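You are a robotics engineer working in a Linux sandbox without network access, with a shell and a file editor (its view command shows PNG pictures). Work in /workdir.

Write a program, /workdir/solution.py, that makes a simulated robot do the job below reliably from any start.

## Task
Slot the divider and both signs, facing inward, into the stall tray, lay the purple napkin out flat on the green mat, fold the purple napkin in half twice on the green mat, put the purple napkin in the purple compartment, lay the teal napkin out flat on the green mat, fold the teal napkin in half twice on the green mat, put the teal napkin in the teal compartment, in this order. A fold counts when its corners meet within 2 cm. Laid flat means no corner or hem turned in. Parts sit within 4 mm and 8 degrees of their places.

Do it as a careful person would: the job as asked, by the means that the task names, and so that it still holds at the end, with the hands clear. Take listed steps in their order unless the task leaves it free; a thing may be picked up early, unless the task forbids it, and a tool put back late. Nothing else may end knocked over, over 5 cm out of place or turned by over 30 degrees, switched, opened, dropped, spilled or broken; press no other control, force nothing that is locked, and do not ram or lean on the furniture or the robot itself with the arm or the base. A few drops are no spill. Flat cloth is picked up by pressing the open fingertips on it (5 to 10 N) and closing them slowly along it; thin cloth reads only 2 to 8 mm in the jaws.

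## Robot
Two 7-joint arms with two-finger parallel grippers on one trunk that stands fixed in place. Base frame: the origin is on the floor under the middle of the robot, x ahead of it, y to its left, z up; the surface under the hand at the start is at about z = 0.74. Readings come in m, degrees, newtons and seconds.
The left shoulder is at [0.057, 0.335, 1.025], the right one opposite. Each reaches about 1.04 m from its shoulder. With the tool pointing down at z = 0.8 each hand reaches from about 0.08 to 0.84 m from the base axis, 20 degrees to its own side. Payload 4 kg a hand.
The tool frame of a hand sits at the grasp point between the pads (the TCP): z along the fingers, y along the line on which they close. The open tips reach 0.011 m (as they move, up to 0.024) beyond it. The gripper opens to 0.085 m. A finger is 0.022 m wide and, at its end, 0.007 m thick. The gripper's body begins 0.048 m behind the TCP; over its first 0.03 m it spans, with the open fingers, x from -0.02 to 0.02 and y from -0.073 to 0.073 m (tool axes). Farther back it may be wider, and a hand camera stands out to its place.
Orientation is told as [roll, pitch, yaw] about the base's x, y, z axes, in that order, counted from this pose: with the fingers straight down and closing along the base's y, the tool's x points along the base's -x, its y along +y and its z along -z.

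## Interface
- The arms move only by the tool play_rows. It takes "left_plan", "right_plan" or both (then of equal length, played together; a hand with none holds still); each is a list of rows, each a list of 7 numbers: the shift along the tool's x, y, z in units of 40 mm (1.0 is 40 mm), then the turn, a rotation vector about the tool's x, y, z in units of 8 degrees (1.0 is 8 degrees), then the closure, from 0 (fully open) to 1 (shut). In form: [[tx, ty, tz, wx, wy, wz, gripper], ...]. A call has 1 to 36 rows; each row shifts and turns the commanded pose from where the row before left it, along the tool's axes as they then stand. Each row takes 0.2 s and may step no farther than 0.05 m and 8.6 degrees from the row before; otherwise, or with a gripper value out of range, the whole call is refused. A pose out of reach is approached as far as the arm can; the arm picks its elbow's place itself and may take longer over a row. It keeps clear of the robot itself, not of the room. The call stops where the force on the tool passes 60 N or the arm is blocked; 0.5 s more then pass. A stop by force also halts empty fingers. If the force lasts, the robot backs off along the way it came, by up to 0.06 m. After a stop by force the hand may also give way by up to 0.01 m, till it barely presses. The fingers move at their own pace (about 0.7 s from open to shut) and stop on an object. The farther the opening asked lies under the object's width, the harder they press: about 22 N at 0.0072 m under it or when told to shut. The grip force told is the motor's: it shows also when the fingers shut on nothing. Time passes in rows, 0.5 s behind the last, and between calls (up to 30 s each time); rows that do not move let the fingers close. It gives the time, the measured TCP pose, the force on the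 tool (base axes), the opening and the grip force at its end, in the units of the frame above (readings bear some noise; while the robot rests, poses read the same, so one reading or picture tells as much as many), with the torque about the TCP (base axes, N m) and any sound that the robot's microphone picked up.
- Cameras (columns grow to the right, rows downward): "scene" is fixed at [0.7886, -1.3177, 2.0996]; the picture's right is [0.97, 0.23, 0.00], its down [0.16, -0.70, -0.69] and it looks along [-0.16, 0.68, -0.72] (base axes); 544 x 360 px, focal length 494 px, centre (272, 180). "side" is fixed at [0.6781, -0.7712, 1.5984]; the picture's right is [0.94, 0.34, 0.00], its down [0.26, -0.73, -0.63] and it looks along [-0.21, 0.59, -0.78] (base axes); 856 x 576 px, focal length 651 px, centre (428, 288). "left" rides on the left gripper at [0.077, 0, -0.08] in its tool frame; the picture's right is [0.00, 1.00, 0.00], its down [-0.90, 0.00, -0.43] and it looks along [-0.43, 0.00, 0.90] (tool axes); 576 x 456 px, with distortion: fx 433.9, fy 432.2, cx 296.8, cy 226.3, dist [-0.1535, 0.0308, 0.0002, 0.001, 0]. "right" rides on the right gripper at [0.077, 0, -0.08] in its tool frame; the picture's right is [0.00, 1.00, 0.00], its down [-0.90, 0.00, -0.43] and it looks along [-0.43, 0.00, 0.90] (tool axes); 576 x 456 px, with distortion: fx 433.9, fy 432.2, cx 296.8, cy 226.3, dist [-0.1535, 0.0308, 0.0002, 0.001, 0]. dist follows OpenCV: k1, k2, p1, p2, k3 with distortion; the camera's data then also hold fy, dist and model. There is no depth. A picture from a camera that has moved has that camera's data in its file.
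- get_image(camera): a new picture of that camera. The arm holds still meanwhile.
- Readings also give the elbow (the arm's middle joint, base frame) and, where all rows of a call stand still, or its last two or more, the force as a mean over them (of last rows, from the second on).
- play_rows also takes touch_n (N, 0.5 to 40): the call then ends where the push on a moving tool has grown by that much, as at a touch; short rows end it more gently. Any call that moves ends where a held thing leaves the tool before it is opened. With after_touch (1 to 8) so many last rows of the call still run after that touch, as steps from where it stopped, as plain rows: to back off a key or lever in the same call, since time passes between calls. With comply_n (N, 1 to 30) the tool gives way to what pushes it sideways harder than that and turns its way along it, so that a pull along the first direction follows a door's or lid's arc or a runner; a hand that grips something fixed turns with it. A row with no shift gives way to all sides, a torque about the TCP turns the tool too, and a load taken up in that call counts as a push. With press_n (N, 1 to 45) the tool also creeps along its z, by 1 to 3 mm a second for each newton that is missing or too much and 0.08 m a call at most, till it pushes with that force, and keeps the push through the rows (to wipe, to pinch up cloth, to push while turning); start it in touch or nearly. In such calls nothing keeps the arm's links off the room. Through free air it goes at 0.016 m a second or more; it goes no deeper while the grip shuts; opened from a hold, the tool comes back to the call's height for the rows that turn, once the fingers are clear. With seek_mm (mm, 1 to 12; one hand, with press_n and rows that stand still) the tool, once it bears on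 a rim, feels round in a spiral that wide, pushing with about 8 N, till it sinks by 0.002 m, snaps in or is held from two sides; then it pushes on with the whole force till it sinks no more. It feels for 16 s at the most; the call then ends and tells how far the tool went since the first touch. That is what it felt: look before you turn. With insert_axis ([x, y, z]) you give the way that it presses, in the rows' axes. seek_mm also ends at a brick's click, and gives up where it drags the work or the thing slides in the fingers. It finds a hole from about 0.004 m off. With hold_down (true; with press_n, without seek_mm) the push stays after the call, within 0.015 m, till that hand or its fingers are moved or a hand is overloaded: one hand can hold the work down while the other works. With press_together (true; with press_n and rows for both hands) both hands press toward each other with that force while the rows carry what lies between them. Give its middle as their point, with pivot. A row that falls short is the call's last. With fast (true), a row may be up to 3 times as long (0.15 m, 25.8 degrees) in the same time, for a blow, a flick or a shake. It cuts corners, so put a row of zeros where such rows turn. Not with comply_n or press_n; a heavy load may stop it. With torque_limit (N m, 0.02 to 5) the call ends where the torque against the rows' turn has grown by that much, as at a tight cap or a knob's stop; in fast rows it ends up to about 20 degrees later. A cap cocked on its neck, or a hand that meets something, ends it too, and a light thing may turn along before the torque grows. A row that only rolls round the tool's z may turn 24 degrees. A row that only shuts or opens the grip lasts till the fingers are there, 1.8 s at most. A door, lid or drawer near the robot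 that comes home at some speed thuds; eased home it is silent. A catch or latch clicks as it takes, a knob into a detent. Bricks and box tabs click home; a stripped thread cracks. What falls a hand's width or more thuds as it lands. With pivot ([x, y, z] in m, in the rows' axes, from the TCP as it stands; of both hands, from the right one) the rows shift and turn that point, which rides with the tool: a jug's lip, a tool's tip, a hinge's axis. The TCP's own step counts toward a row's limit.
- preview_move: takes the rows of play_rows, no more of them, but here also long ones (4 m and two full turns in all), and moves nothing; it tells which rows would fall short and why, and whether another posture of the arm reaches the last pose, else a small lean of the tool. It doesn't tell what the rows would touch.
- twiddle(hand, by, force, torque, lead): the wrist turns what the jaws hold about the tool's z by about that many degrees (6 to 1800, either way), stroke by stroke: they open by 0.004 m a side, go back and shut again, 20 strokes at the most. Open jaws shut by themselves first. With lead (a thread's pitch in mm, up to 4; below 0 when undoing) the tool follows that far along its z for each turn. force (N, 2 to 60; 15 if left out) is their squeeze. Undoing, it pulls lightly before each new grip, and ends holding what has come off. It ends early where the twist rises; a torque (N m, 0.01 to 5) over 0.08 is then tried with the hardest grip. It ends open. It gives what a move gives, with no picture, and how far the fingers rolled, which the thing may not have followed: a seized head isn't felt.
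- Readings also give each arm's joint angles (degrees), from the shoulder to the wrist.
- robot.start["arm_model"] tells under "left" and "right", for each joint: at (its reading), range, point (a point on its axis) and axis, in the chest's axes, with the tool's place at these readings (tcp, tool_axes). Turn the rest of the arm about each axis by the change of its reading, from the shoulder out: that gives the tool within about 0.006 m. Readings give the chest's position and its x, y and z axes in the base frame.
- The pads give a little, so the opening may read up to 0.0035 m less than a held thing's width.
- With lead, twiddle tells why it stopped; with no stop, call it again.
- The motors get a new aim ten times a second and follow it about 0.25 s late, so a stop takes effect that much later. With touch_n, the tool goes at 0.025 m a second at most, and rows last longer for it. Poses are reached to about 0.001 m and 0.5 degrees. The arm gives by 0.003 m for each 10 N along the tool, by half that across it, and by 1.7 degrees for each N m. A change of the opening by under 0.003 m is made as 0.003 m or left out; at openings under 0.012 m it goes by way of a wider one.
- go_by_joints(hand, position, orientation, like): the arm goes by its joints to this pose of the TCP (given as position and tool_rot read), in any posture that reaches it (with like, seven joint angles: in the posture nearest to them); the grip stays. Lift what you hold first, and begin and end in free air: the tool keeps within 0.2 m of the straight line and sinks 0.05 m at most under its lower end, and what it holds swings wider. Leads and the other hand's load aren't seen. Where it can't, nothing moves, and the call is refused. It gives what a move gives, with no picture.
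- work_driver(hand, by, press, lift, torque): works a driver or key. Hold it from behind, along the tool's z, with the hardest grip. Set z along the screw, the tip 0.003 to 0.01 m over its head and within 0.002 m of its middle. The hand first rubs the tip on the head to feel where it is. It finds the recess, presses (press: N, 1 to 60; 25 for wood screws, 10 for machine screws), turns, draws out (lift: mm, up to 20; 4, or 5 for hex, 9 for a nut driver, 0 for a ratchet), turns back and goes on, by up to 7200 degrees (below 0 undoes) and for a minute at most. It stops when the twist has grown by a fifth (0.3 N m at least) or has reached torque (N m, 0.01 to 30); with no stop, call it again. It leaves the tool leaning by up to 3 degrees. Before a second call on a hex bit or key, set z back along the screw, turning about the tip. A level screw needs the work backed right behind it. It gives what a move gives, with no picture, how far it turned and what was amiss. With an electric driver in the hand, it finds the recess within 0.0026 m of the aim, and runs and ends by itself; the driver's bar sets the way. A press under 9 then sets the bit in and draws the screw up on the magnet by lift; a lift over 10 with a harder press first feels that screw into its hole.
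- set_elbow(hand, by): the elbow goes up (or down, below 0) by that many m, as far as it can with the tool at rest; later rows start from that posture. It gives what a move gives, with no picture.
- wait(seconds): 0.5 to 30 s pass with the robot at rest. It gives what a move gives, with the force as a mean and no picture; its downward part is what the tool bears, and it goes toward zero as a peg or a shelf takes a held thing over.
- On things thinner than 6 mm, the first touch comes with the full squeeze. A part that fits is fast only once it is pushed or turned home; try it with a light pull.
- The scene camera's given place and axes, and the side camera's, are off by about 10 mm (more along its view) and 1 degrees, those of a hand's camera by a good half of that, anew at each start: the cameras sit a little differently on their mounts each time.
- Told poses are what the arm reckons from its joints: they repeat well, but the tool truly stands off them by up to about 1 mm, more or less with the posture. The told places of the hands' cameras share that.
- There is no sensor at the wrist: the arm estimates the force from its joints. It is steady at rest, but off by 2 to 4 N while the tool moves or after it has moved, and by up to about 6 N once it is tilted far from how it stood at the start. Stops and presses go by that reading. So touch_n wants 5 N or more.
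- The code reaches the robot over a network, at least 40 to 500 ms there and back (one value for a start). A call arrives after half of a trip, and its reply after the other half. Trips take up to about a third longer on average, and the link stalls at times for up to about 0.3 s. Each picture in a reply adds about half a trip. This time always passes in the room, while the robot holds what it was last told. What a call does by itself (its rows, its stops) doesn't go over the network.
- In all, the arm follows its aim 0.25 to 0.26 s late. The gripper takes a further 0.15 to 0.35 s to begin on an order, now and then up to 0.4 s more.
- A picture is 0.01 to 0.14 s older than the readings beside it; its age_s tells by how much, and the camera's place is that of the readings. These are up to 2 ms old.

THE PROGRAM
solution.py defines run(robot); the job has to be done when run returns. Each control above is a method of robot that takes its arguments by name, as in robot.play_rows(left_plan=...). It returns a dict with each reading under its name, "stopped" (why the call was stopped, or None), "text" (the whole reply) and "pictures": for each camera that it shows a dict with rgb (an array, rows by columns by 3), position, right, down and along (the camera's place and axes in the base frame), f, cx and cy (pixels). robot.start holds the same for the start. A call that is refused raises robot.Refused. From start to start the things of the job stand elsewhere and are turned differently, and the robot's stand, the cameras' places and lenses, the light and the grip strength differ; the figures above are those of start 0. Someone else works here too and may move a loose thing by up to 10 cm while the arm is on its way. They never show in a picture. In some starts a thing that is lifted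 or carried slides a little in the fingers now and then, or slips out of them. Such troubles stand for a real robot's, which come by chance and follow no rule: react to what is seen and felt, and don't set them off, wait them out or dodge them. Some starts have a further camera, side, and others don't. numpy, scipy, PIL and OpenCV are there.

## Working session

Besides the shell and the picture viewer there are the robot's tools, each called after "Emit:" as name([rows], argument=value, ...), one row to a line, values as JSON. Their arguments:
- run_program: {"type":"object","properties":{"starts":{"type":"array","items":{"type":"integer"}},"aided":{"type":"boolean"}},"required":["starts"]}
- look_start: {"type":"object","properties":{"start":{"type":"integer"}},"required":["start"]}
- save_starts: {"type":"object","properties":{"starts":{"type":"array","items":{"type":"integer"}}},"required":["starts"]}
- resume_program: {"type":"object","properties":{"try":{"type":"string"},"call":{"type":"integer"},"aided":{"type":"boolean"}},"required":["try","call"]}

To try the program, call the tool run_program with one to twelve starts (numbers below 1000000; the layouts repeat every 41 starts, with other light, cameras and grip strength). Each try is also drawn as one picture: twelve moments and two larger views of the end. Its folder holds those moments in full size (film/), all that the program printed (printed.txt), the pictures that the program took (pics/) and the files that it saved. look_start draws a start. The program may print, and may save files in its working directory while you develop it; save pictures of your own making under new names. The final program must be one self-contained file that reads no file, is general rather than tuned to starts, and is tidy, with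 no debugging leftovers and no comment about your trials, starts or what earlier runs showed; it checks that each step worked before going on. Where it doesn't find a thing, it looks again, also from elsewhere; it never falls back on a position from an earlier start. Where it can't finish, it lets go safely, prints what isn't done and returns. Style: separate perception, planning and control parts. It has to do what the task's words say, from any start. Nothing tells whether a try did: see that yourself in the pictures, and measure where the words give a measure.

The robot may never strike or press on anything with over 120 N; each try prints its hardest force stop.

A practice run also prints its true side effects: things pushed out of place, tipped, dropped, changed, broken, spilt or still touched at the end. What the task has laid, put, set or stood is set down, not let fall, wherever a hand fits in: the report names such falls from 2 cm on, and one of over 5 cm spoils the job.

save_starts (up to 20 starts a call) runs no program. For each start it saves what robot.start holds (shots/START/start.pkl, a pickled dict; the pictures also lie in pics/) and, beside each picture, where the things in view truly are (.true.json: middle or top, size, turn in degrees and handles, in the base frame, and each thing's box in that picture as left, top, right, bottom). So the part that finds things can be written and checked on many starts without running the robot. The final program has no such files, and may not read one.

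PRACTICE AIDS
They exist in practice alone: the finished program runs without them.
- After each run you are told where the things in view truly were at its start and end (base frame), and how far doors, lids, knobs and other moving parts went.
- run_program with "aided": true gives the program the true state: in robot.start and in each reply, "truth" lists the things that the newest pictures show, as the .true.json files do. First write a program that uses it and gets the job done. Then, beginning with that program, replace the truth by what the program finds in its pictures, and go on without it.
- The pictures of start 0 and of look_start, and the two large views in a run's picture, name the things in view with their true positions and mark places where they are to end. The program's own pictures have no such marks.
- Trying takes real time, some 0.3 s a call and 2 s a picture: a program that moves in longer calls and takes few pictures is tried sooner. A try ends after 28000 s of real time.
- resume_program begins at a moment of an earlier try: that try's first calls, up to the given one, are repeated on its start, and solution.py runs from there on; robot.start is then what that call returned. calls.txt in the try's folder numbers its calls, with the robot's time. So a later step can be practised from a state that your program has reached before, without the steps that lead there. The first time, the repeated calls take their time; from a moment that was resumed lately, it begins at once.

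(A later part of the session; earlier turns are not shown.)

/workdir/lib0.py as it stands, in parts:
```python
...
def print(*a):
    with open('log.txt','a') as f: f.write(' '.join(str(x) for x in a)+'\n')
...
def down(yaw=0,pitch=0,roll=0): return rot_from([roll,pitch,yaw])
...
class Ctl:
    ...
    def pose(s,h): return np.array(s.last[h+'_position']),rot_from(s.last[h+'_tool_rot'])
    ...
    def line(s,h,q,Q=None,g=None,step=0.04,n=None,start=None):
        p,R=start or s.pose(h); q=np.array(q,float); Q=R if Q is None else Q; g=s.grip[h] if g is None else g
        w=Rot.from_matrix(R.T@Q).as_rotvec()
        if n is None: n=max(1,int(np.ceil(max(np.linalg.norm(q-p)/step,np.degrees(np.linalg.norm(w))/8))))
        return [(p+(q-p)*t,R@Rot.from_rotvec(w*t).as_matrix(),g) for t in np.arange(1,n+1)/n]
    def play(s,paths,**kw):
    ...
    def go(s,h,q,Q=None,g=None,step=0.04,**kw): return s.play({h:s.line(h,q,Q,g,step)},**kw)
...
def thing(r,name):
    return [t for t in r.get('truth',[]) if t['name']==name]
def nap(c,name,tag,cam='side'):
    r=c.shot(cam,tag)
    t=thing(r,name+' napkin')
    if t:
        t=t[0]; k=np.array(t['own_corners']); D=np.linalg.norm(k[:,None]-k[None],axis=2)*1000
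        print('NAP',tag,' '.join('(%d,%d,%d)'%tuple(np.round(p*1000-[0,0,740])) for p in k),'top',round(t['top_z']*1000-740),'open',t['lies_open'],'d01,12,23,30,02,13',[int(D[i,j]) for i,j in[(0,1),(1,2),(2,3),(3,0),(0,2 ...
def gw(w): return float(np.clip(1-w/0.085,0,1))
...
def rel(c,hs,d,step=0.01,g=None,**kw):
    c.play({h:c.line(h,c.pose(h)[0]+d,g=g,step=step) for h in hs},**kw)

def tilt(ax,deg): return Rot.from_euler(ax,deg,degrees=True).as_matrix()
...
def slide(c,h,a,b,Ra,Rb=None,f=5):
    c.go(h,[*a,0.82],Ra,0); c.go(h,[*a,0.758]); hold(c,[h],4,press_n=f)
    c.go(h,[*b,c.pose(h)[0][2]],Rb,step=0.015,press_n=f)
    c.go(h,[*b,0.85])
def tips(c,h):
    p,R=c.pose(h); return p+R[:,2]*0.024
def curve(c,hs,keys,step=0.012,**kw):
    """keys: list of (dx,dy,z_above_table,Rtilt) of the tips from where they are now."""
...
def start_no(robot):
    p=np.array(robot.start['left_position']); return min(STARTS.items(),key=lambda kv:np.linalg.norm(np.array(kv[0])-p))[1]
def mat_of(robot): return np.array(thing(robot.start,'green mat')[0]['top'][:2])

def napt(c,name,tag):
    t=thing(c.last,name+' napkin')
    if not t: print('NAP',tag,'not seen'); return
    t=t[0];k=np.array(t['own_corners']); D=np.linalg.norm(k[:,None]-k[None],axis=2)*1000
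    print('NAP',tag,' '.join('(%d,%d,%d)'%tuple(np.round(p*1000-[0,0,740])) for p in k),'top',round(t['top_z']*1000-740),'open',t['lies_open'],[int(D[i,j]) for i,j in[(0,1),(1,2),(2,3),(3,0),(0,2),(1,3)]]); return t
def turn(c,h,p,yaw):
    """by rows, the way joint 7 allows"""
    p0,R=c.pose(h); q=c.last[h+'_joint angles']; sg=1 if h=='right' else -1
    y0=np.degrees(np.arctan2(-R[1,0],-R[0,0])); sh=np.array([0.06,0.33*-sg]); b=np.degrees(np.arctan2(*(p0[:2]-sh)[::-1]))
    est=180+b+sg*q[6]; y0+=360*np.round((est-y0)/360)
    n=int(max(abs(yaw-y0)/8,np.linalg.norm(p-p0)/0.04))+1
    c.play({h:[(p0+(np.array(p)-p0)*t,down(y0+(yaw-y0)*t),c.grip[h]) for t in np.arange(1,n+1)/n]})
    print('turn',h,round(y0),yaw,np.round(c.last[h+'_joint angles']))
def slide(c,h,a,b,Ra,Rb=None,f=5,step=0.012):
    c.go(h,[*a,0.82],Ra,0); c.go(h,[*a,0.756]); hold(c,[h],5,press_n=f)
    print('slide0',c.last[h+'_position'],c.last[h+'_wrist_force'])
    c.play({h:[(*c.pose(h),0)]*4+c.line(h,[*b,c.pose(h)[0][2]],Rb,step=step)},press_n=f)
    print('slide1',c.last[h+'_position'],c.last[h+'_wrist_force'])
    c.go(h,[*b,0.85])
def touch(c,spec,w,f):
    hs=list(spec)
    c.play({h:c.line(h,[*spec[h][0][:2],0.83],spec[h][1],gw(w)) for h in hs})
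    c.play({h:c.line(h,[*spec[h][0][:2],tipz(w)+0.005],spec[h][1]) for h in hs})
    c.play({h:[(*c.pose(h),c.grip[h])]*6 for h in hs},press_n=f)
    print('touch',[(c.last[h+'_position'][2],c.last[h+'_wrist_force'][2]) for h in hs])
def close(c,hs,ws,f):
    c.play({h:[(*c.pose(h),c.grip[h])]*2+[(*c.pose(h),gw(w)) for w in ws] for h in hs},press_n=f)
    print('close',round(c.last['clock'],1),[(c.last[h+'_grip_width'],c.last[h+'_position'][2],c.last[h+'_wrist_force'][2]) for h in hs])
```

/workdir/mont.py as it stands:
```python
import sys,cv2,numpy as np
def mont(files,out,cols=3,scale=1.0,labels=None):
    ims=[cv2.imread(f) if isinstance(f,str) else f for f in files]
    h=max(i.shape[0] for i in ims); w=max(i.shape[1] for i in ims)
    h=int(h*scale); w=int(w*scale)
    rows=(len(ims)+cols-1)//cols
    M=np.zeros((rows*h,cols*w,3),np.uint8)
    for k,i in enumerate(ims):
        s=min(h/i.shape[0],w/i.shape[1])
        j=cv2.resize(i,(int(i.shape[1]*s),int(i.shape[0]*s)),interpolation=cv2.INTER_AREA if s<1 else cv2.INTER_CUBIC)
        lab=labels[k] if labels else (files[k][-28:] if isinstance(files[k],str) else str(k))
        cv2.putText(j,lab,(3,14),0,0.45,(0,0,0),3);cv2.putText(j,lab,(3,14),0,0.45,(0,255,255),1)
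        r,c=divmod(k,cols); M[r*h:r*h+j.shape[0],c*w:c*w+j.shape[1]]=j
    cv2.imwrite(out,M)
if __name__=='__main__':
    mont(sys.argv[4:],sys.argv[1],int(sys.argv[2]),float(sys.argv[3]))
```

View /workdir/v/a.jpg

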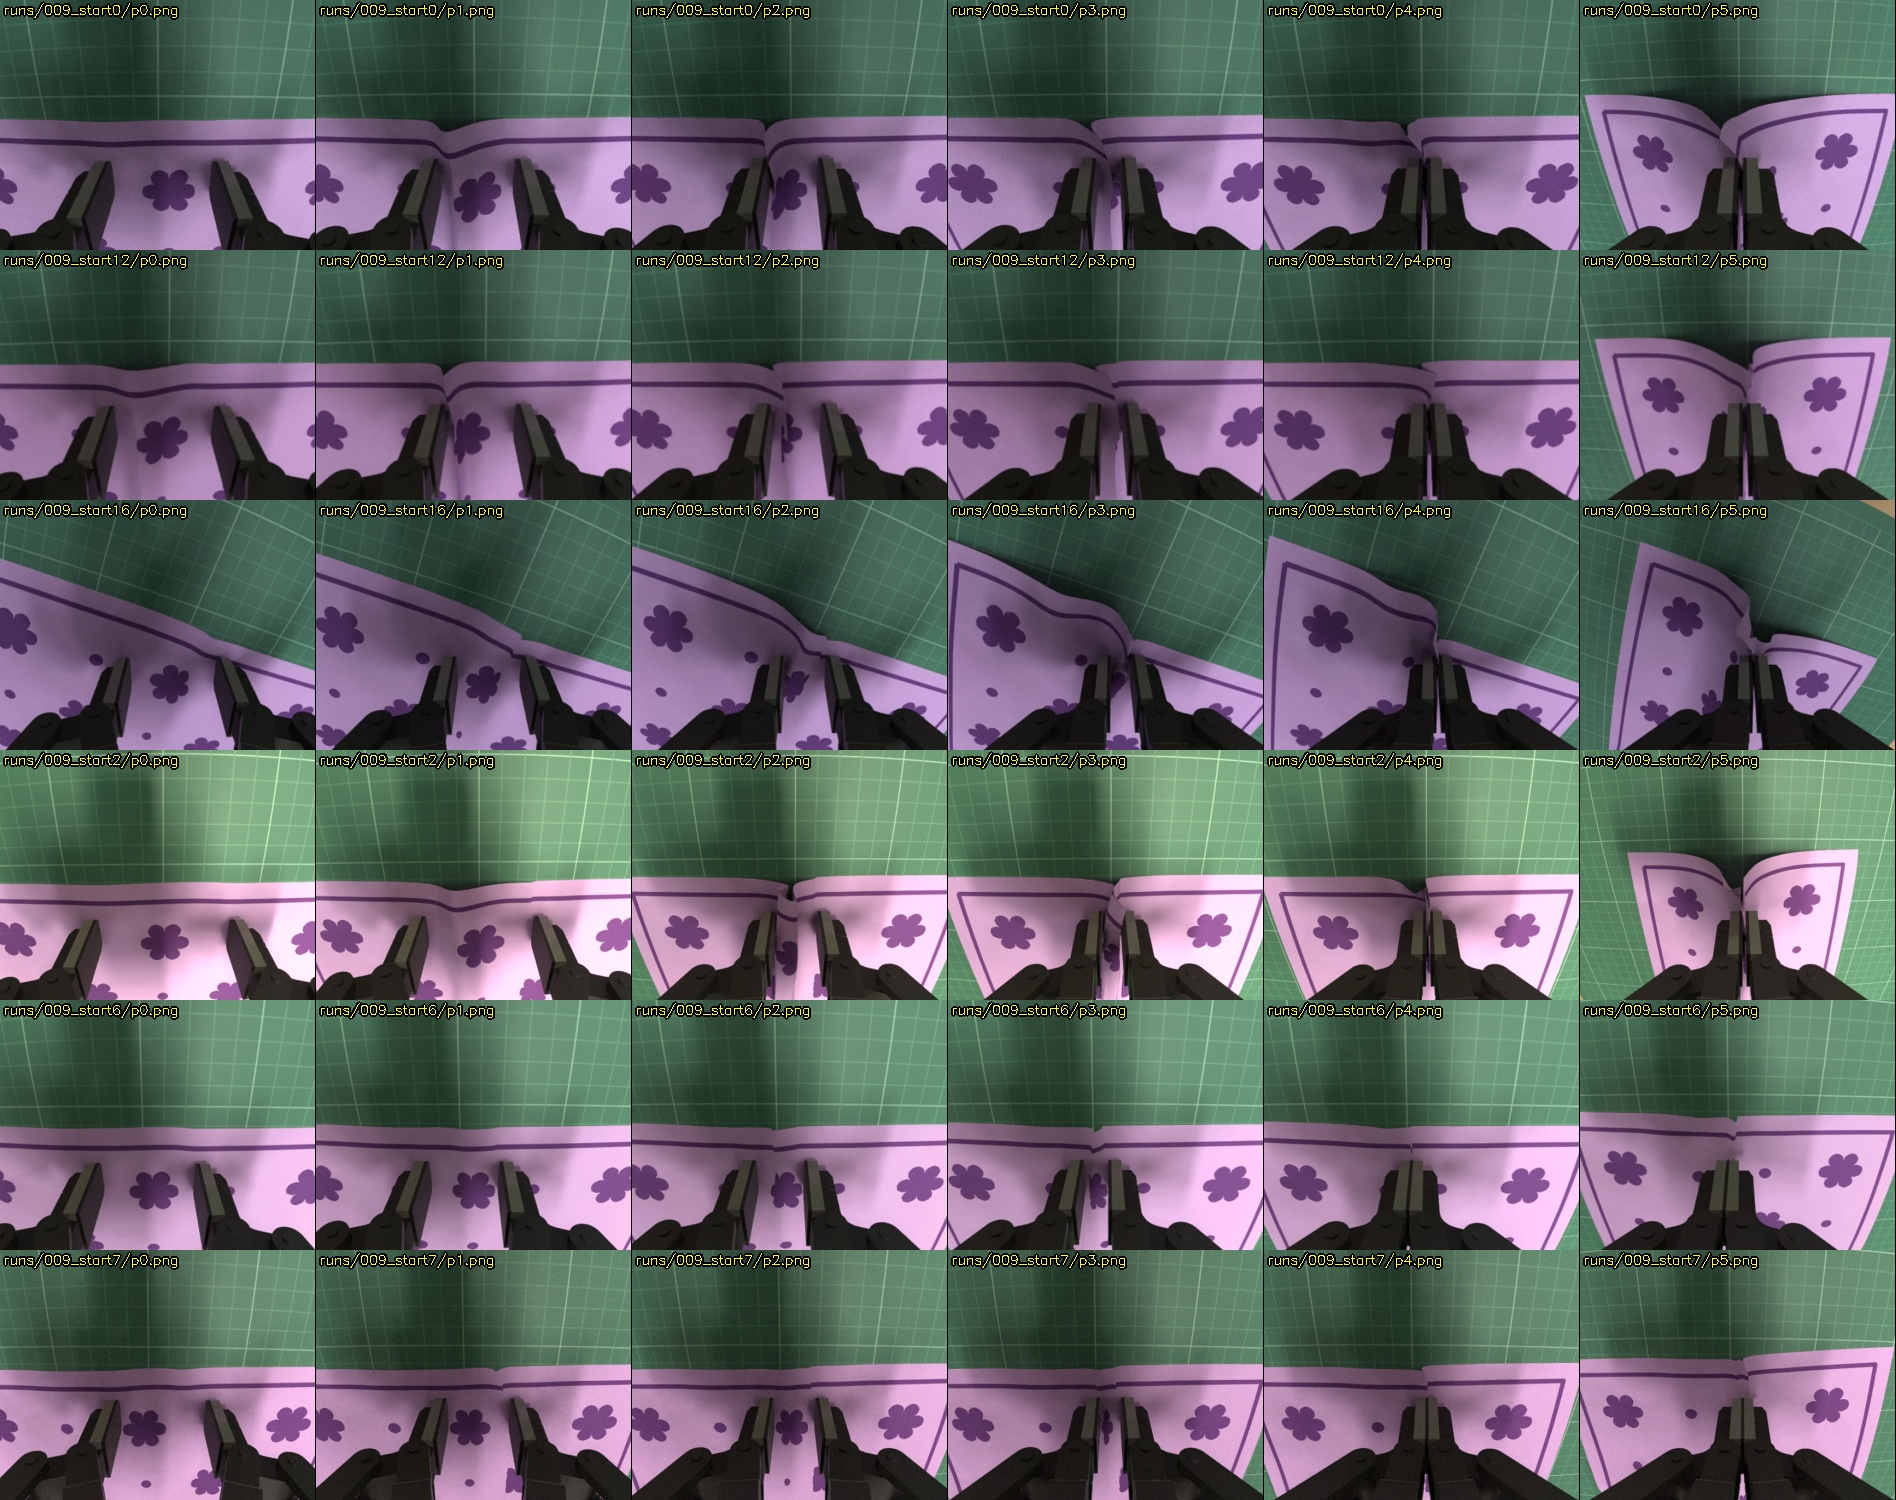

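```bash
cd /workdir
cat >> lib0.py <<'E'
def grab(c,spec,w=0.085,f=7,tries=3,thr=0.001):
    hs=list(spec)
    for k in range(tries):
        touch(c,{h:(np.array(spec[h][0])+spec[h][1][:2,0]*[0,0.006,-0.006][k]*(1 if h=='left' else 1),spec[h][1]) for h in hs},w,f)
        close(c,hs,list(np.arange(w-0.004,0.0125,-0.004))+[0,0],f)
        if all(c.last[h+'_grip_width']>thr for h in hs): return True
        close(c,hs,list(np.arange(0.013,w,0.008))+[w],f)
        rel(c,hs,[0,0,0.03],step=0.02); napt(c,'purple','retry')
    return False
def lay(c,H,d,tag,back=0.10,tl=20,w=0.085,extra=0.015,name='purple',ro=0.03):
    d=np.array([*d,0.]); ax=np.cross([0,0,1],d); T=lambda a:Rot.from_rotvec(ax*np.radians(a)).as_matrix()
    K=lambda s,z,a:(d[0]*s,d[1]*s,z,T(a))
    curve(c,H,[K(0,0.05,0),K(-back,0.135,0)],step=0.01); t=nap(c,name,tag+'2')
    L=0.135-(min(k[2] for k in t['own_corners'])-0.74); print('L',round(L,3),[c.last[h+'_grip_width'] for h in H])
    curve(c,H,[K(0,L+0.004,0),K(0.07,L-0.014,tl/2)],step=0.008); napt(c,name,tag+'3')
    curve(c,H,[K(0.03+extra/2,0.045,tl*0.8),K(0.045+extra,0.008,tl)],step=0.008); nap(c,name,tag+'4')
    rel(c,H,[0,0,0],g=gw(ro)); napt(c,name,tag+'open')
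    rel(c,H,d*0.03+[0,0,0.03]);rel(c,H,[0.0,0,0.06],step=0.03)
E
cat > ex7.py <<'E'
def run(robot):
    c=Ctl(robot); s=start_no(robot); m=mat_of(robot)
    tl,ins,xo,w2,f={0:(20,0.115,0,0.085,7),2:(20,0.115,0.03,0.085,7),6:(10,0.10,-0.03,0.085,7),7:(30,0.125,0.045,0.085,7),12:(20,0.115,0,0.085,5),16:(20,0.09,0,0.065,5)}[s]
    t=thing(robot.start,'purple napkin')[0]; a=np.array(t['centre'][:2])
    turn(c,'right',[m[0],m[1]-0.35,0.95],90)
    turn(c,'left',[a[0],a[1]-0.1,0.95],270)
    slide(c,'left',a+[0,-0.126],m+[-0.01,-0.126],down(270))
    c.go('left',[m[0],m[1]+0.2,0.9])
    t=napt(c,'purple','d0'); x,y,_=t['centre']
    H=['left','right']; c.yaw={'left':270,'right':90}
    if not grab(c,{'left':([x,y+ins],down(270)),'right':([x,y-ins],down(90))},f=f): return
    napt(c,'purple','d1')
    lay(c,H,(1,0),'d',back=0.09,tl=tl)
    c.play({'left':c.line('left',[m[0],m[1]+0.35,0.95],down(270)),'right':c.line('right',[m[0]-0.02,m[1],0.92],down(180),0)})
    t=nap(c,'purple','d5','right')
    k=np.array(t['own_corners']); x=k[:,0].mean()+0.068+xo; y=k[:,1].mean()
    H=['right']; c.yaw={'right':180}
    ok=grab(c,{'right':([x,y],down(180))},w2,f)
    nap(c,'purple','e1','right')
    if not ok: return
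    lay(c,H,(0,-1),'e',back=0.09,tl=tl)
    c.go('right',[x-0.03,y,0.88],down(180),0)
    t=nap(c,'purple','e5','right')
E
cat lib0.py ex7.py > solution.py
```

```text
(no output)
```

Emit:
run_program(starts=[0,2,6,7,12,16], aided=true)

```text
start 0: the program ran to its end; ended at 83 s after 37 calls; force stops 0; side effects: none; picture: runs/010_start0/film.png
truly, at the start (base frame, m): plywood divider middle [0.717, -0.116, 0.767], turned -87.0 degrees; stall sign middle [0.671, -0.07, 0.776], turned -87.0 degrees; stall sign middle [0.675, -0.166, 0.776], turned -87.0 degrees; purple napkin middle [0.42, 0.29, 0.74], its own corners [[0.28, 0.43, 0.74], [0.28, 0.15, 0.74], [0.56, 0.15, 0.74], [0.56, 0.43, 0.74]], 100% lying open; green mat top [0.45, -0.035, 0.74], turned -90.0 degrees; purple compartment top [0.38, -0.37, 0.745], turned -90.0 degrees; teal napkin middle [0.72, 0.29, 0.74], its own corners [[0.58, 0.43, 0.74], [0.58, 0.15, 0.74], [0.86, 0.15, 0.74], [0.86, 0.43, 0.74]], 100% lying open; teal compartment top [0.571, -0.37, 0.745], turned -90.0 degrees; stall tray middle [0.485, -0.37, 0.757], turned -90.0 degrees
truly, at the end (base frame, m): plywood divider middle [0.717, -0.116, 0.767], turned -87.0 degrees; stall sign middle [0.671, -0.07, 0.776], turned -87.0 degrees; stall sign middle [0.675, -0.166, 0.776], turned -87.0 degrees; purple napkin middle [0.461, -0.066, 0.748], its own corners [[0.398, 0.024, 0.741], [0.428, -0.104, 0.74], [0.413, -0.079, 0.74], [0.397, 0.023, 0.74]], 19% lying open; green mat top [0.45, -0.035, 0.74], turned -90.0 degrees; purple compartment top [0.38, -0.37, 0.745], turned -90.0 degrees; teal napkin middle [0.72, 0.29, 0.74], its own corners [[0.58, 0.43, 0.74], [0.58, 0.15, 0.74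], [0.86, 0.15, 0.74], [0.86, 0.43, 0.74]], 100% lying open; teal compartment top [0.571, -0.37, 0.745], turned -90.0 degrees; sign block middle [0.695, -0.117, 0.75], turned -87.0 degrees; stall tray middle [0.485, -0.37, 0.757], turned -90.0 degrees

start 2: the program ran to its end; ended at 98 s after 37 calls; force stops 0; side effects: none; picture: runs/010_start2/film.png
truly, at the start (base frame, m): plywood divider middle [0.657, -0.111, 0.767], turned -81.0 degrees; stall sign middle [0.606, -0.07, 0.776], turned -81.0 degrees; stall sign middle [0.62, -0.165, 0.776], turned -81.0 degrees; purple napkin middle [0.37, 0.29, 0.74], its own corners [[0.23, 0.43, 0.74], [0.23, 0.15, 0.74], [0.51, 0.15, 0.74], [0.51, 0.43, 0.74]], 100% lying open; green mat top [0.4, -0.035, 0.74], turned -90.0 degrees; purple compartment top [0.331, -0.37, 0.745], turned -90.0 degrees; teal napkin middle [0.67, 0.29, 0.74], its own corners [[0.53, 0.43, 0.74], [0.53, 0.15, 0.74], [0.81, 0.15, 0.74], [0.81, 0.43, 0.74]], 100% lying open; teal compartment top [0.522, -0.37, 0.745], turned -90.0 degrees; stall tray middle [0.435, -0.37, 0.757], turned -90.0 degrees; sign block middle [0.635, -0.115, 0.75], turned -81.0 degrees
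truly, at the end (base frame, m): plywood divider middle [0.657, -0.111, 0.767], turned -81.0 degrees; stall sign middle [0.606, -0.07, 0.776], turned -81.0 degrees; stall sign middle [0.62, -0.165, 0.776], turned -81.0 degrees; purple napkin middle [0.407, -0.059, 0.751], its own corners [[0.35, 0.022, 0.749], [0.361, -0.048, 0.74], [0.369, 0.001, 0.74], [0.355, 0.007, 0.74]], 19% lying open; green mat top [0.4, -0.035, 0.74], turned -90.0 degrees; purple compartment top [0.331, -0.37, 0.745], turned -90.0 degrees; teal napkin middle [0.67, 0.29, 0.74], its own corners [[0.53, 0.43, 0.74], [0.53, 0.15, 0.74], [0.81, 0.15, 0.74], [0.81, 0.43, 0.74]], 100% lying open; teal compartment top [0.522, -0.37, 0.745], turned -90.0 degrees; sign block middle [0.635, -0.115, 0.75], turned -81.0 degrees; stall tray middle [0.435, -0.37, 0.757], turned -90.0 degrees

start 6: the program ran to its end; ended at 93 s after 37 calls; force stops 0; side effects: none; picture: runs/010_start6/film.png
truly, at the start (base frame, m): plywood divider middle [0.662, -0.104, 0.767], turned -91.0 degrees; stall sign middle [0.619, -0.055, 0.776], turned -91.0 degrees; stall sign middle [0.617, -0.151, 0.776], turned -91.0 degrees; purple napkin middle [0.37, 0.29, 0.74], its own corners [[0.23, 0.43, 0.74], [0.23, 0.15, 0.74], [0.51, 0.15, 0.74], [0.51, 0.43, 0.74]], 100% lying open; green mat top [0.4, -0.035, 0.74], turned -90.0 degrees; purple compartment top [0.331, -0.37, 0.745], turned -90.0 degrees; teal napkin middle [0.67, 0.29, 0.74], its own corners [[0.53, 0.43, 0.74], [0.53, 0.15, 0.74], [0.81, 0.15, 0.74], [0.81, 0.43, 0.74]], 100% lying open; teal compartment top [0.522, -0.37, 0.745], turned -90.0 degrees; stall tray middle [0.435, -0.37, 0.757], turned -90.0 degrees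; sign block middle [0.64, -0.103, 0.75], turned -91.0 degrees
truly, at the end (base frame, m): plywood divider middle [0.662, -0.104, 0.767], turned -91.0 degrees; stall sign middle [0.619, -0.055, 0.776], turned -91.0 degrees; stall sign middle [0.617, -0.151, 0.776], turned -91.0 degrees; purple napkin middle [0.405, -0.046, 0.748], its own corners [[0.339, 0.026, 0.74], [0.358, -0.041, 0.74], [0.351, -0.035, 0.74], [0.346, 0.03, 0.74]], 18% lying open; green mat top [0.4, -0.035, 0.74], turned -90.0 degrees; purple compartment top [0.331, -0.37, 0.745], turned -90.0 degrees; teal napkin middle [0.67, 0.29, 0.74], its own corners [[0.53, 0.43, 0.74], [0.53, 0.15, 0.74], [0.81, 0.15, 0.74], [0.81, 0.43, 0.74]], 100% lying open; teal compartment top [0.522, -0.37, 0.745], turned -90.0 degrees; sign block middle [0.64, -0.103, 0.75], turned -91.0 degrees; stall tray middle [0.435, -0.37, 0.757], turned -90.0 degrees

start 7: the program ran to its end; ended at 99 s after 37 calls; force stops 0; side effects: none; picture: runs/010_start7/film.png
truly, at the start (base frame, m): plywood divider middle [0.657, -0.096, 0.767], turned -82.0 degrees; stall sign middle [0.607, -0.054, 0.776], turned -82.0 degrees; stall sign middle [0.62, -0.149, 0.776], turned -82.0 degrees; purple napkin middle [0.37, 0.29, 0.74], its own corners [[0.23, 0.43, 0.74], [0.23, 0.15, 0.74], [0.51, 0.15, 0.74], [0.51, 0.43, 0.74]], 100% lying open; green mat top [0.4, -0.035, 0.74], turned -90.0 degrees; purple compartment top [0.33, -0.37, 0.745], turned -90.0 degrees; teal napkin middle [0.67, 0.29, 0.74], its own corners [[0.53, 0.43, 0.74], [0.53, 0.15, 0.74], [0.81, 0.15, 0.74], [0.81, 0.43, 0.74]], 100% lying open; teal compartment top [0.521, -0.37, 0.745], turned -90.0 degrees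; sign block middle [0.635, -0.099, 0.75], turned -82.0 degrees; stall tray middle [0.435, -0.37, 0.757], turned -90.0 degrees
truly, at the end (base frame, m): plywood divider middle [0.657, -0.096, 0.767], turned -82.0 degrees; stall sign middle [0.607, -0.054, 0.776], turned -82.0 degrees; stall sign middle [0.62, -0.149, 0.776], turned -82.0 degrees; purple napkin middle [0.42, -0.051, 0.751], its own corners [[0.394, 0.037, 0.748], [0.4, -0.043, 0.74], [0.376, -0.014, 0.741], [0.378, 0.029, 0.745]], 18% lying open; green mat top [0.4, -0.035, 0.74], turned -90.0 degrees; purple compartment top [0.33, -0.37, 0.745], turned -90.0 degrees; teal napkin middle [0.67, 0.29, 0.74], its own corners [[0.53, 0.43, 0.74], [0.53, 0.15, 0.74], [0.81, 0.15, 0.74], [0.81, 0.43, 0.74]], 100% lying open; teal compartment top [0.521, -0.37, 0.745], turned -90.0 degrees; sign block middle [0.635, -0.099, 0.75], turned -82.0 degrees; stall tray middle [0.435, -0.37, 0.757], turned -90.0 degrees

start 12: the program ran to its end; ended at 113 s after 37 calls; force stops 0; side effects: none; picture: runs/010_start12/film.png
truly, at the start (base frame, m): plywood divider middle [0.657, -0.117, 0.767], turned -96.0 degrees; stall sign middle [0.618, -0.065, 0.776], turned -96.0 degrees; stall sign middle [0.608, -0.16, 0.776], turned -96.0 degrees; purple napkin middle [0.37, 0.29, 0.74], its own corners [[0.23, 0.43, 0.74], [0.23, 0.15, 0.74], [0.51, 0.15, 0.74], [0.51, 0.43, 0.74]], 100% lying open; green mat top [0.4, -0.035, 0.74], turned -90.0 degrees; purple compartment top [0.33, -0.37, 0.745], turned -90.0 degrees; teal napkin middle [0.67, 0.29, 0.74], its own corners [[0.53, 0.43, 0.74], [0.53, 0.15, 0.74], [0.81, 0.15, 0.74], [0.81, 0.43, 0.74]], 100% lying open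; teal compartment top [0.521, -0.37, 0.745], turned -90.0 degrees; stall tray middle [0.435, -0.37, 0.757], turned -90.0 degrees; sign block middle [0.635, -0.115, 0.75], turned -96.0 degrees
truly, at the end (base frame, m): plywood divider middle [0.657, -0.117, 0.767], turned -96.0 degrees; stall sign middle [0.618, -0.065, 0.776], turned -96.0 degrees; stall sign middle [0.608, -0.16, 0.776], turned -96.0 degrees; purple napkin middle [0.407, -0.04, 0.748], its own corners [[0.355, 0.033, 0.745], [0.334, 0.005, 0.741], [0.369, 0.03, 0.741], [0.379, 0.032, 0.742]], 18% lying open; green mat top [0.4, -0.035, 0.74], turned -90.0 degrees; purple compartment top [0.33, -0.37, 0.745], turned -90.0 degrees; teal napkin middle [0.67, 0.29, 0.74], its own corners [[0.53, 0.43, 0.74], [0.53, 0.15, 0.74], [0.81, 0.15, 0.74], [0.81, 0.43, 0.74]], 100% lying open; teal compartment top [0.521, -0.37, 0.745], turned -90.0 degrees; sign block middle [0.635, -0.115, 0.75], turned -96.0 degrees; stall tray middle [0.435, -0.37, 0.757], turned -90.0 degrees

start 16: the program ran to its end; ended at 100 s after 37 calls; force stops 0; side effects: none; picture: runs/010_start16/film.png
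truly, at the start (base frame, m): plywood divider middle [0.712, -0.095, 0.767], turned -90.0 degrees; stall sign middle [0.668, -0.047, 0.776], turned -90.0 degrees; stall sign middle [0.668, -0.143, 0.776], turned -90.0 degrees; purple napkin middle [0.42, 0.29, 0.74], its own corners [[0.28, 0.43, 0.74], [0.28, 0.15, 0.74], [0.56, 0.15, 0.74], [0.56, 0.43, 0.74]], 100% lying open; green mat top [0.45, -0.035, 0.74], turned -90.0 degrees; purple compartment top [0.38, -0.37, 0.745], turned -90.0 degrees; teal napkin middle [0.72, 0.29, 0.74], its own corners [[0.58, 0.43, 0.74], [0.58, 0.15, 0.74], [0.86, 0.15, 0.74], [0.86, 0.43, 0.74]], 100% lying open; teal compartment top [0.571, -0.37, 0.745], turned -90.0 degrees; sign block middle [0.69, -0.095, 0.75], turned -90.0 degrees; stall tray middle [0.485, -0.37, 0.757], turned -90.0 degrees
truly, at the end (base frame, m): plywood divider middle [0.712, -0.095, 0.767], turned -90.0 degrees; stall sign middle [0.668, -0.047, 0.776], turned -90.0 degrees; stall sign middle [0.668, -0.143, 0.776], turned -90.0 degrees; purple napkin middle [0.448, -0.039, 0.752], its own corners [[0.393, 0.032, 0.74], [0.392, -0.011, 0.74], [0.404, 0.03, 0.741], [0.385, 0.021, 0.74]], 19% lying open; green mat top [0.45, -0.035, 0.74], turned -90.0 degrees; purple compartment top [0.38, -0.37, 0.745], turned -90.0 degrees; teal napkin middle [0.72, 0.29, 0.74], its own corners [[0.58, 0.43, 0.74], [0.58, 0.15, 0.74], [0.86, 0.15, 0.74], [0.86, 0.43, 0.74]], 100% lying open; teal compartment top [0.571, -0.37, 0.745], turned -90.0 degrees; sign block middle [0.69, -0.095, 0.75], turned -90.0 degrees; stall tray middle [0.485, -0.37, 0.757], turned -90.0 degrees
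```

```bash
cd /workdir; cat > last.sh <<'E'
n=$(ls runs | tail -1 | cut -c1-3); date
for d in $(ls -d runs/${n}_* | sort -V); do echo == $d; cut -c1-170 $d/log.txt | grep -Ev "${1:-^(turn|slide|touch|jump)}" | sed 's/d01,12,23,30,02,13//'; done
E
chmod +x last.sh; ./last.sh '^(turn|slide|touch|jump|NAP (d0|d1|d3|dopen|e3|eopen|d4|e4))'; python3 mont.py v/a.jpg 6 0.55 $(for n in d5 e1 e5; do ls runs/010*/$n.png | sort -V; done)
```

```text
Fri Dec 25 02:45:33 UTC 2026
== runs/010_start0
close 38.1 [(0.0017, 0.7656, 8.2), (0.0017, 0.7655, 6.1)]
NAP d2 (355,105,36) (338,-173,34) (355,-179,39) (357,99,26) top 151 open 0.1  [278, 18, 278, 11, 284, 272]
L 0.109 [0.0017, 0.0017]
NAP d5 (393,103,1) (404,-176,0) (413,-182,0) (386,97,0) top 30 open 0.39  [279, 10, 280, 9, 285, 273]
close 65.8 [(0.002, 0.7656, 6.6)]
NAP e1 (393,61,1) (410,-137,1) (412,-137,0) (389,59,0) top 40 open 0.28  [198, 2, 197, 4, 198, 197]
NAP e2 (398,71,30) (435,-24,58) (419,-10,50) (401,61,23) top 167 open 0.13  [105, 22, 78, 12, 86, 98]
L 0.112 [0.002]
NAP e5 (398,24,1) (428,-104,0) (413,-79,0) (397,23,0) top 42 open 0.19  [131, 29, 103, 1, 104, 130]
== runs/010_start2
close 43.7 [(0.0016, 0.7651, 7.2), (0.0016, 0.7645, 6.2)]
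NAP d2 (305,107,42) (285,-168,37) (300,-175,40) (305,102,32) top 155 open 0.1  [275, 16, 277, 11, 282, 270]
L 0.103 [0.0016, 0.0016]
NAP d5 (340,107,4) (339,-172,0) (347,-178,0) (335,101,0) top 22 open 0.42  [279, 9, 279, 8, 285, 273]
close 79.1 [(0.0039, 0.7649, 6.7)]
NAP e1 (353,77,2) (367,-148,0) (377,-153,0) (345,70,0) top 38 open 0.31  [225, 11, 225, 10, 231, 219]
NAP e2 (358,64,18) (362,18,30) (370,35,17) (352,53,23) top 160 open 0.09  [47, 22, 26, 13, 31, 37]
L 0.118 [0.0039]
NAP e5 (350,22,9) (361,-48,0) (369,1,0) (355,7,0) top 44 open 0.19  [71, 49, 15, 18, 29, 55]
== runs/010_start6
close 43.5 [(0.0021, 0.7656, 7.6), (0.0016, 0.7648, 6.7)]
[48] r [0.3036, -0.1325, 0.8949] [0.3, 0.4, 90.3] F [-0.4, 1.4, 0.3] w 0.0016 err 0.0041 
NAP d2 (315,107,42) (310,-167,29) (319,-168,26) (318,107,33) top 148 open 0.09  [274, 9, 275, 9, 275, 274]
L 0.109 [0.0021, 0.0016]
NAP d5 (356,110,0) (345,-169,0) (344,-168,0) (359,111,0) top 20 open 0.39  [279, 1, 279, 3, 278, 280]
close 74.2 [(0.0023, 0.7653, 6.1)]
NAP e1 (346,60,15) (347,-126,1) (347,-126,0) (354,58,0) top 37 open 0.26  [186, 1, 184, 17, 186, 184]
[79] r [0.3891, 0.0618, 0.8939] [0.3, -0.3, -179.8] F [-2.4, -1.1, -0.4] w 0.0023 err 0.0052 
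NAP e2 (340,96,48) (359,20,38) (349,20,40) (348,78,30) top 156 open 0.12  [78, 10, 58, 26, 76, 59]
L 0.105 [0.0023]
NAP e5 (339,26,0) (358,-41,0) (351,-35,0) (346,30,0) top 31 open 0.18  [69, 9, 65, 8, 62, 72]
== runs/010_start7
close 45.2 [(0.0017, 0.7651, 7.0), (0.0017, 0.7655, 6.5)]
NAP d2 (301,103,31) (307,-170,33) (316,-172,26) (312,105,30) top 144 open 0.11  [273, 11, 277, 11, 275, 275]
L 0.109 [0.0017, 0.0017]
NAP d5 (343,106,1) (342,-173,1) (336,-171,0) (346,108,0) top 15 open 0.42  [279, 6, 279, 3, 277, 281]
close 78.4 [(0.0017, 0.7655, 6.3)]
NAP e1 (389,91,0) (385,-157,1) (369,-164,2) (384,90,0) top 40 open 0.33  [248, 17, 254, 5, 255, 247]
[83] r [0.4545, 0.0588, 0.8945] [0.3, 0.0, 179.8] F [-0.7, -1.8, -1.4] w 0.0017 err 0.0046 
NAP e2 (396,88,18) (394,21,21) (375,29,1) (374,84,17) top 166 open 0.13  [67, 28, 57, 22, 64, 66]
L 0.134 [0.0017]
NAP e5 (394,37,8) (400,-43,0) (376,-14,1) (378,29,5) top 43 open 0.18  [80, 37, 43, 18, 54, 75]
== runs/010_start12
close 52.7 [(0.0017, 0.7647, 5.5), (0.0017, 0.7651, 3.9)]
NAP d2 (297,111,43) (298,-168,27) (312,-173,36) (313,102,38) top 146 open 0.08  [279, 17, 275, 19, 284, 270]
L 0.108 [0.0017, 0.0017]
NAP d5 (354,112,1) (330,-167,0) (357,-175,0) (360,105,0) top 17 open 0.39  [280, 28, 280, 9, 287, 273]
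close 91.8 [(0.0032, 0.7658, 4.6)]
NAP e1 (361,75,2) (336,-129,0) (364,-136,0) (370,71,0) top 42 open 0.28  [205, 28, 207, 10, 211, 202]
NAP e2 (367,94,30) (335,61,38) (367,53,27) (378,79,28) top 167 open 0.08  [46, 34, 28, 18, 41, 47]
L 0.108 [0.0032]
NAP e5 (355,33,5) (334,5,1) (369,30,1) (379,32,2) top 37 open 0.18  [35, 43, 10, 24, 14, 52]
== runs/010_start16
[28] l [0.4389, -0.1614, 0.8455] [-0.1, 0.2, -90.2] F [1.2, 1.2, -1.6] w 0.0852 err 0.0046 
close 51.0 [(0.0017, 0.7662, 5.1), (0.0017, 0.765, 4.8)]
NAP d2 (335,110,50) (351,-168,30) (373,-175,43) (380,99,35) top 155 open 0.11  [279, 26, 274, 48, 287, 268]
L 0.105 [0.0017, 0.0017]
NAP d5 (397,109,1) (385,-171,0) (399,-179,0) (386,101,0) top 15 open 0.46  [280, 16, 280, 13, 288, 272]
close 81.3 [(0.0019, 0.7654, 6.3)]
NAP e1 (399,78,1) (391,-142,0) (403,-149,0) (385,69,0) top 28 open 0.34  [220, 13, 218, 16, 227, 211]
NAP e2 (394,75,28) (392,48,25) (405,57,15) (385,75,31) top 158 open 0.1  [27, 18, 31, 9, 24, 28]
L 0.12 [0.0019]
NAP e5 (393,32,0) (392,-11,0) (404,30,1) (385,21,0) top 32 open 0.19  [43, 42, 21, 13, 11, 32]
```

View /workdir/v/a.jpg

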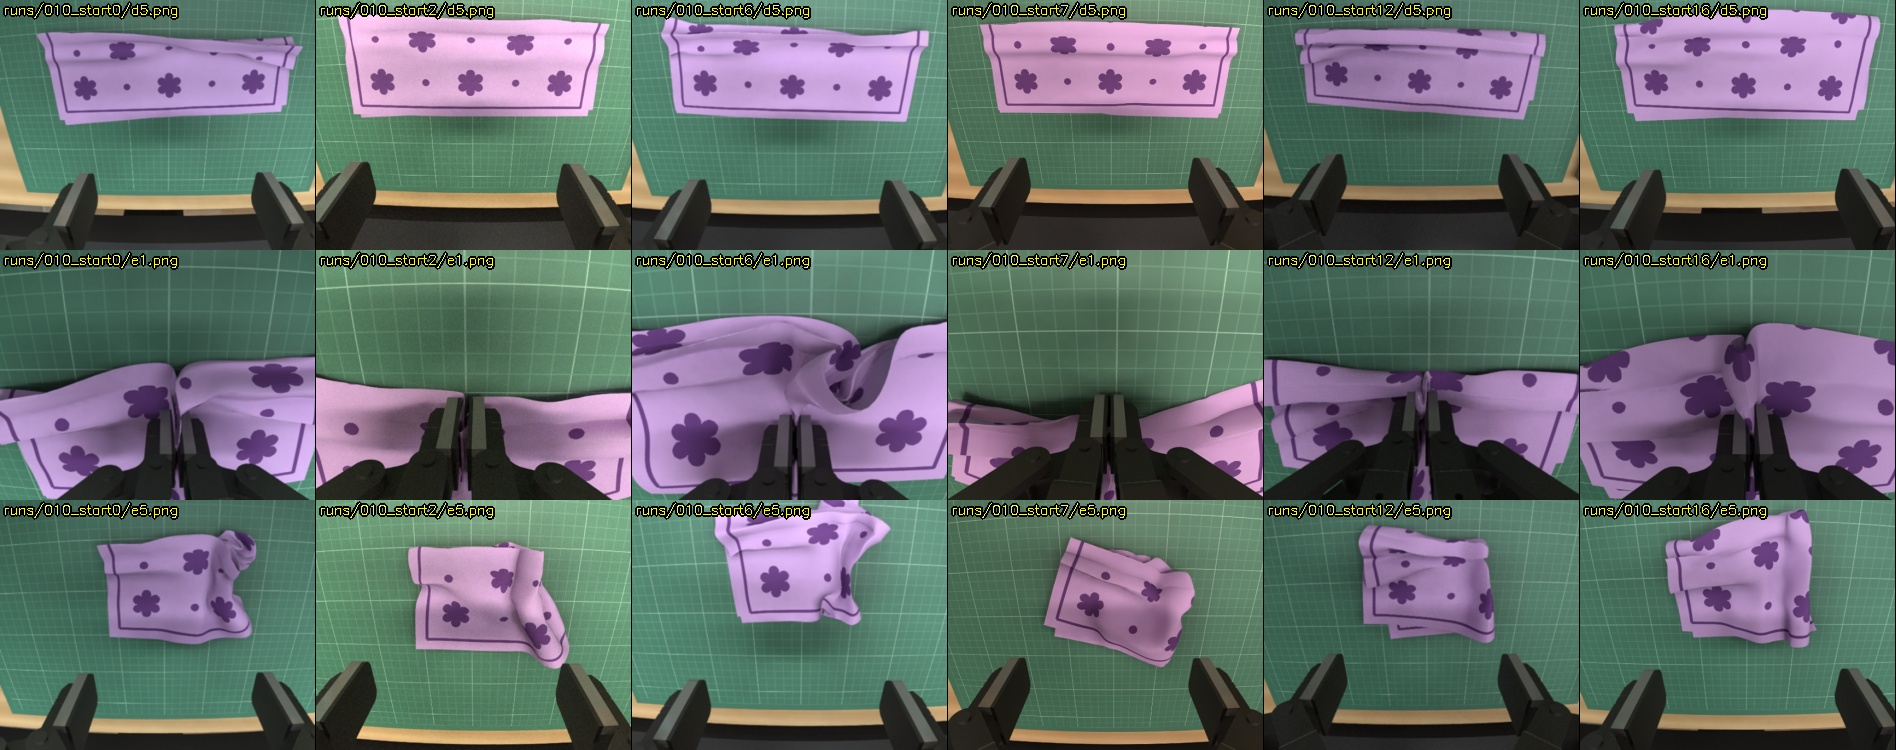

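```bash
cd /workdir
cat >> lib0.py <<'E'
def plough(c,spec,w,f=7,share=1.0,dw=0.004):
    """spec: hand -> (point of the inner pad face, unit dir from outer to inner finger, R). inner finger stays (share=1)."""
    hs=list(spec)
    touch(c,{h:(np.array(spec[h][0])-np.array(spec[h][1])*w/2,spec[h][2]) for h in hs},w,f)
    ws=list(np.arange(w-dw,0.0125,-dw))+[0,0]
    c.play({h:[(*c.pose(h),c.grip[h])]*2+[(c.pose(h)[0]+np.array([*spec[h][1],0])*(w-x)/2*share,c.pose(h)[1],gw(x)) for x in ws] for h in hs},press_n=f)
    print('plough',round(c.last['clock'],1),[(c.last[h+'_grip_width'],c.last[h+'_position']) for h in hs])
    return all(c.last[h+'_grip_width']>0.0004 for h in hs)
def prep(robot):
    c=Ctl(robot); s=start_no(robot); m=mat_of(robot)
    t=thing(robot.start,'purple napkin')[0]; a=np.array(t['centre'][:2])
    turn(c,'right',[m[0],m[1]-0.35,0.95],90)
    turn(c,'left',[a[0],a[1]-0.1,0.95],270)
    slide(c,'left',a+[0,-0.126],m+[-0.01,-0.126],down(270))
    c.go('left',[m[0],m[1]+0.2,0.9])
    t=napt(c,'purple','d0')
    return c,s,m,t
E
cat > ex8.py <<'E'
def run(robot):
    c,s,m,t=prep(robot); x,y,_=t['centre']
    ang,a,b,w,share={0:(0,0.035,0.012,0.05,0),2:(0,0.05,0.012,0.07,0),6:(45,0.035,0.035,0.07,1),7:(45,0.025,0.025,0.06,1),12:(90,0.012,0.045,0.06,1),16:(0,0.025,0.012,0.05,0)}[s]
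    H=['left','right']; c.yaw={'left':270-ang,'right':90+ang}
    r=np.radians(ang)
    ok=plough(c,{h:([x-0.14+a,y+sg*(0.14-b)],[np.cos(r),-sg*np.sin(r)],down(c.yaw[h])) for h,sg in zip(H,(1,-1))},w,share=share)
    nap(c,'purple','f1','left')
    x0=tips(c,'left')[0]; D=x+0.14-a-x0-0.005
    curve(c,H,[(0.012,0,0.04,I)],step=0.008); nap(c,'purple','f2','left'); print([c.last[h+'_grip_width'] for h in H])
    D-=0.012
    curve(c,H,[(D*0.2,0,0.08,I),(D*0.5,0,0.09,tilt('y',10)),(D*0.8,0,0.06,tilt('y',20)),(D,0,0.008,tilt('y',30))],step=0.01); nap(c,'purple','f3','left')
    rel(c,H,[0,0,0],g=gw(0.03)); nap(c,'purple','f4','left')
    rel(c,H,[0.02,0,0.04])
    c.play({h:c.line(h,c.pose(h)[0]+[-0.03,0,0.05],down(c.yaw[h])) for h in H})
    c.play({'left':c.line('left',[m[0],m[1]+0.35,0.95],down(270)),'right':c.line('right',[m[0]+0.02,m[1],0.92],down(180),0)})
    nap(c,'purple','f5','right')
E
cat lib0.py ex8.py > solution.py
```

```text
(no output)
```

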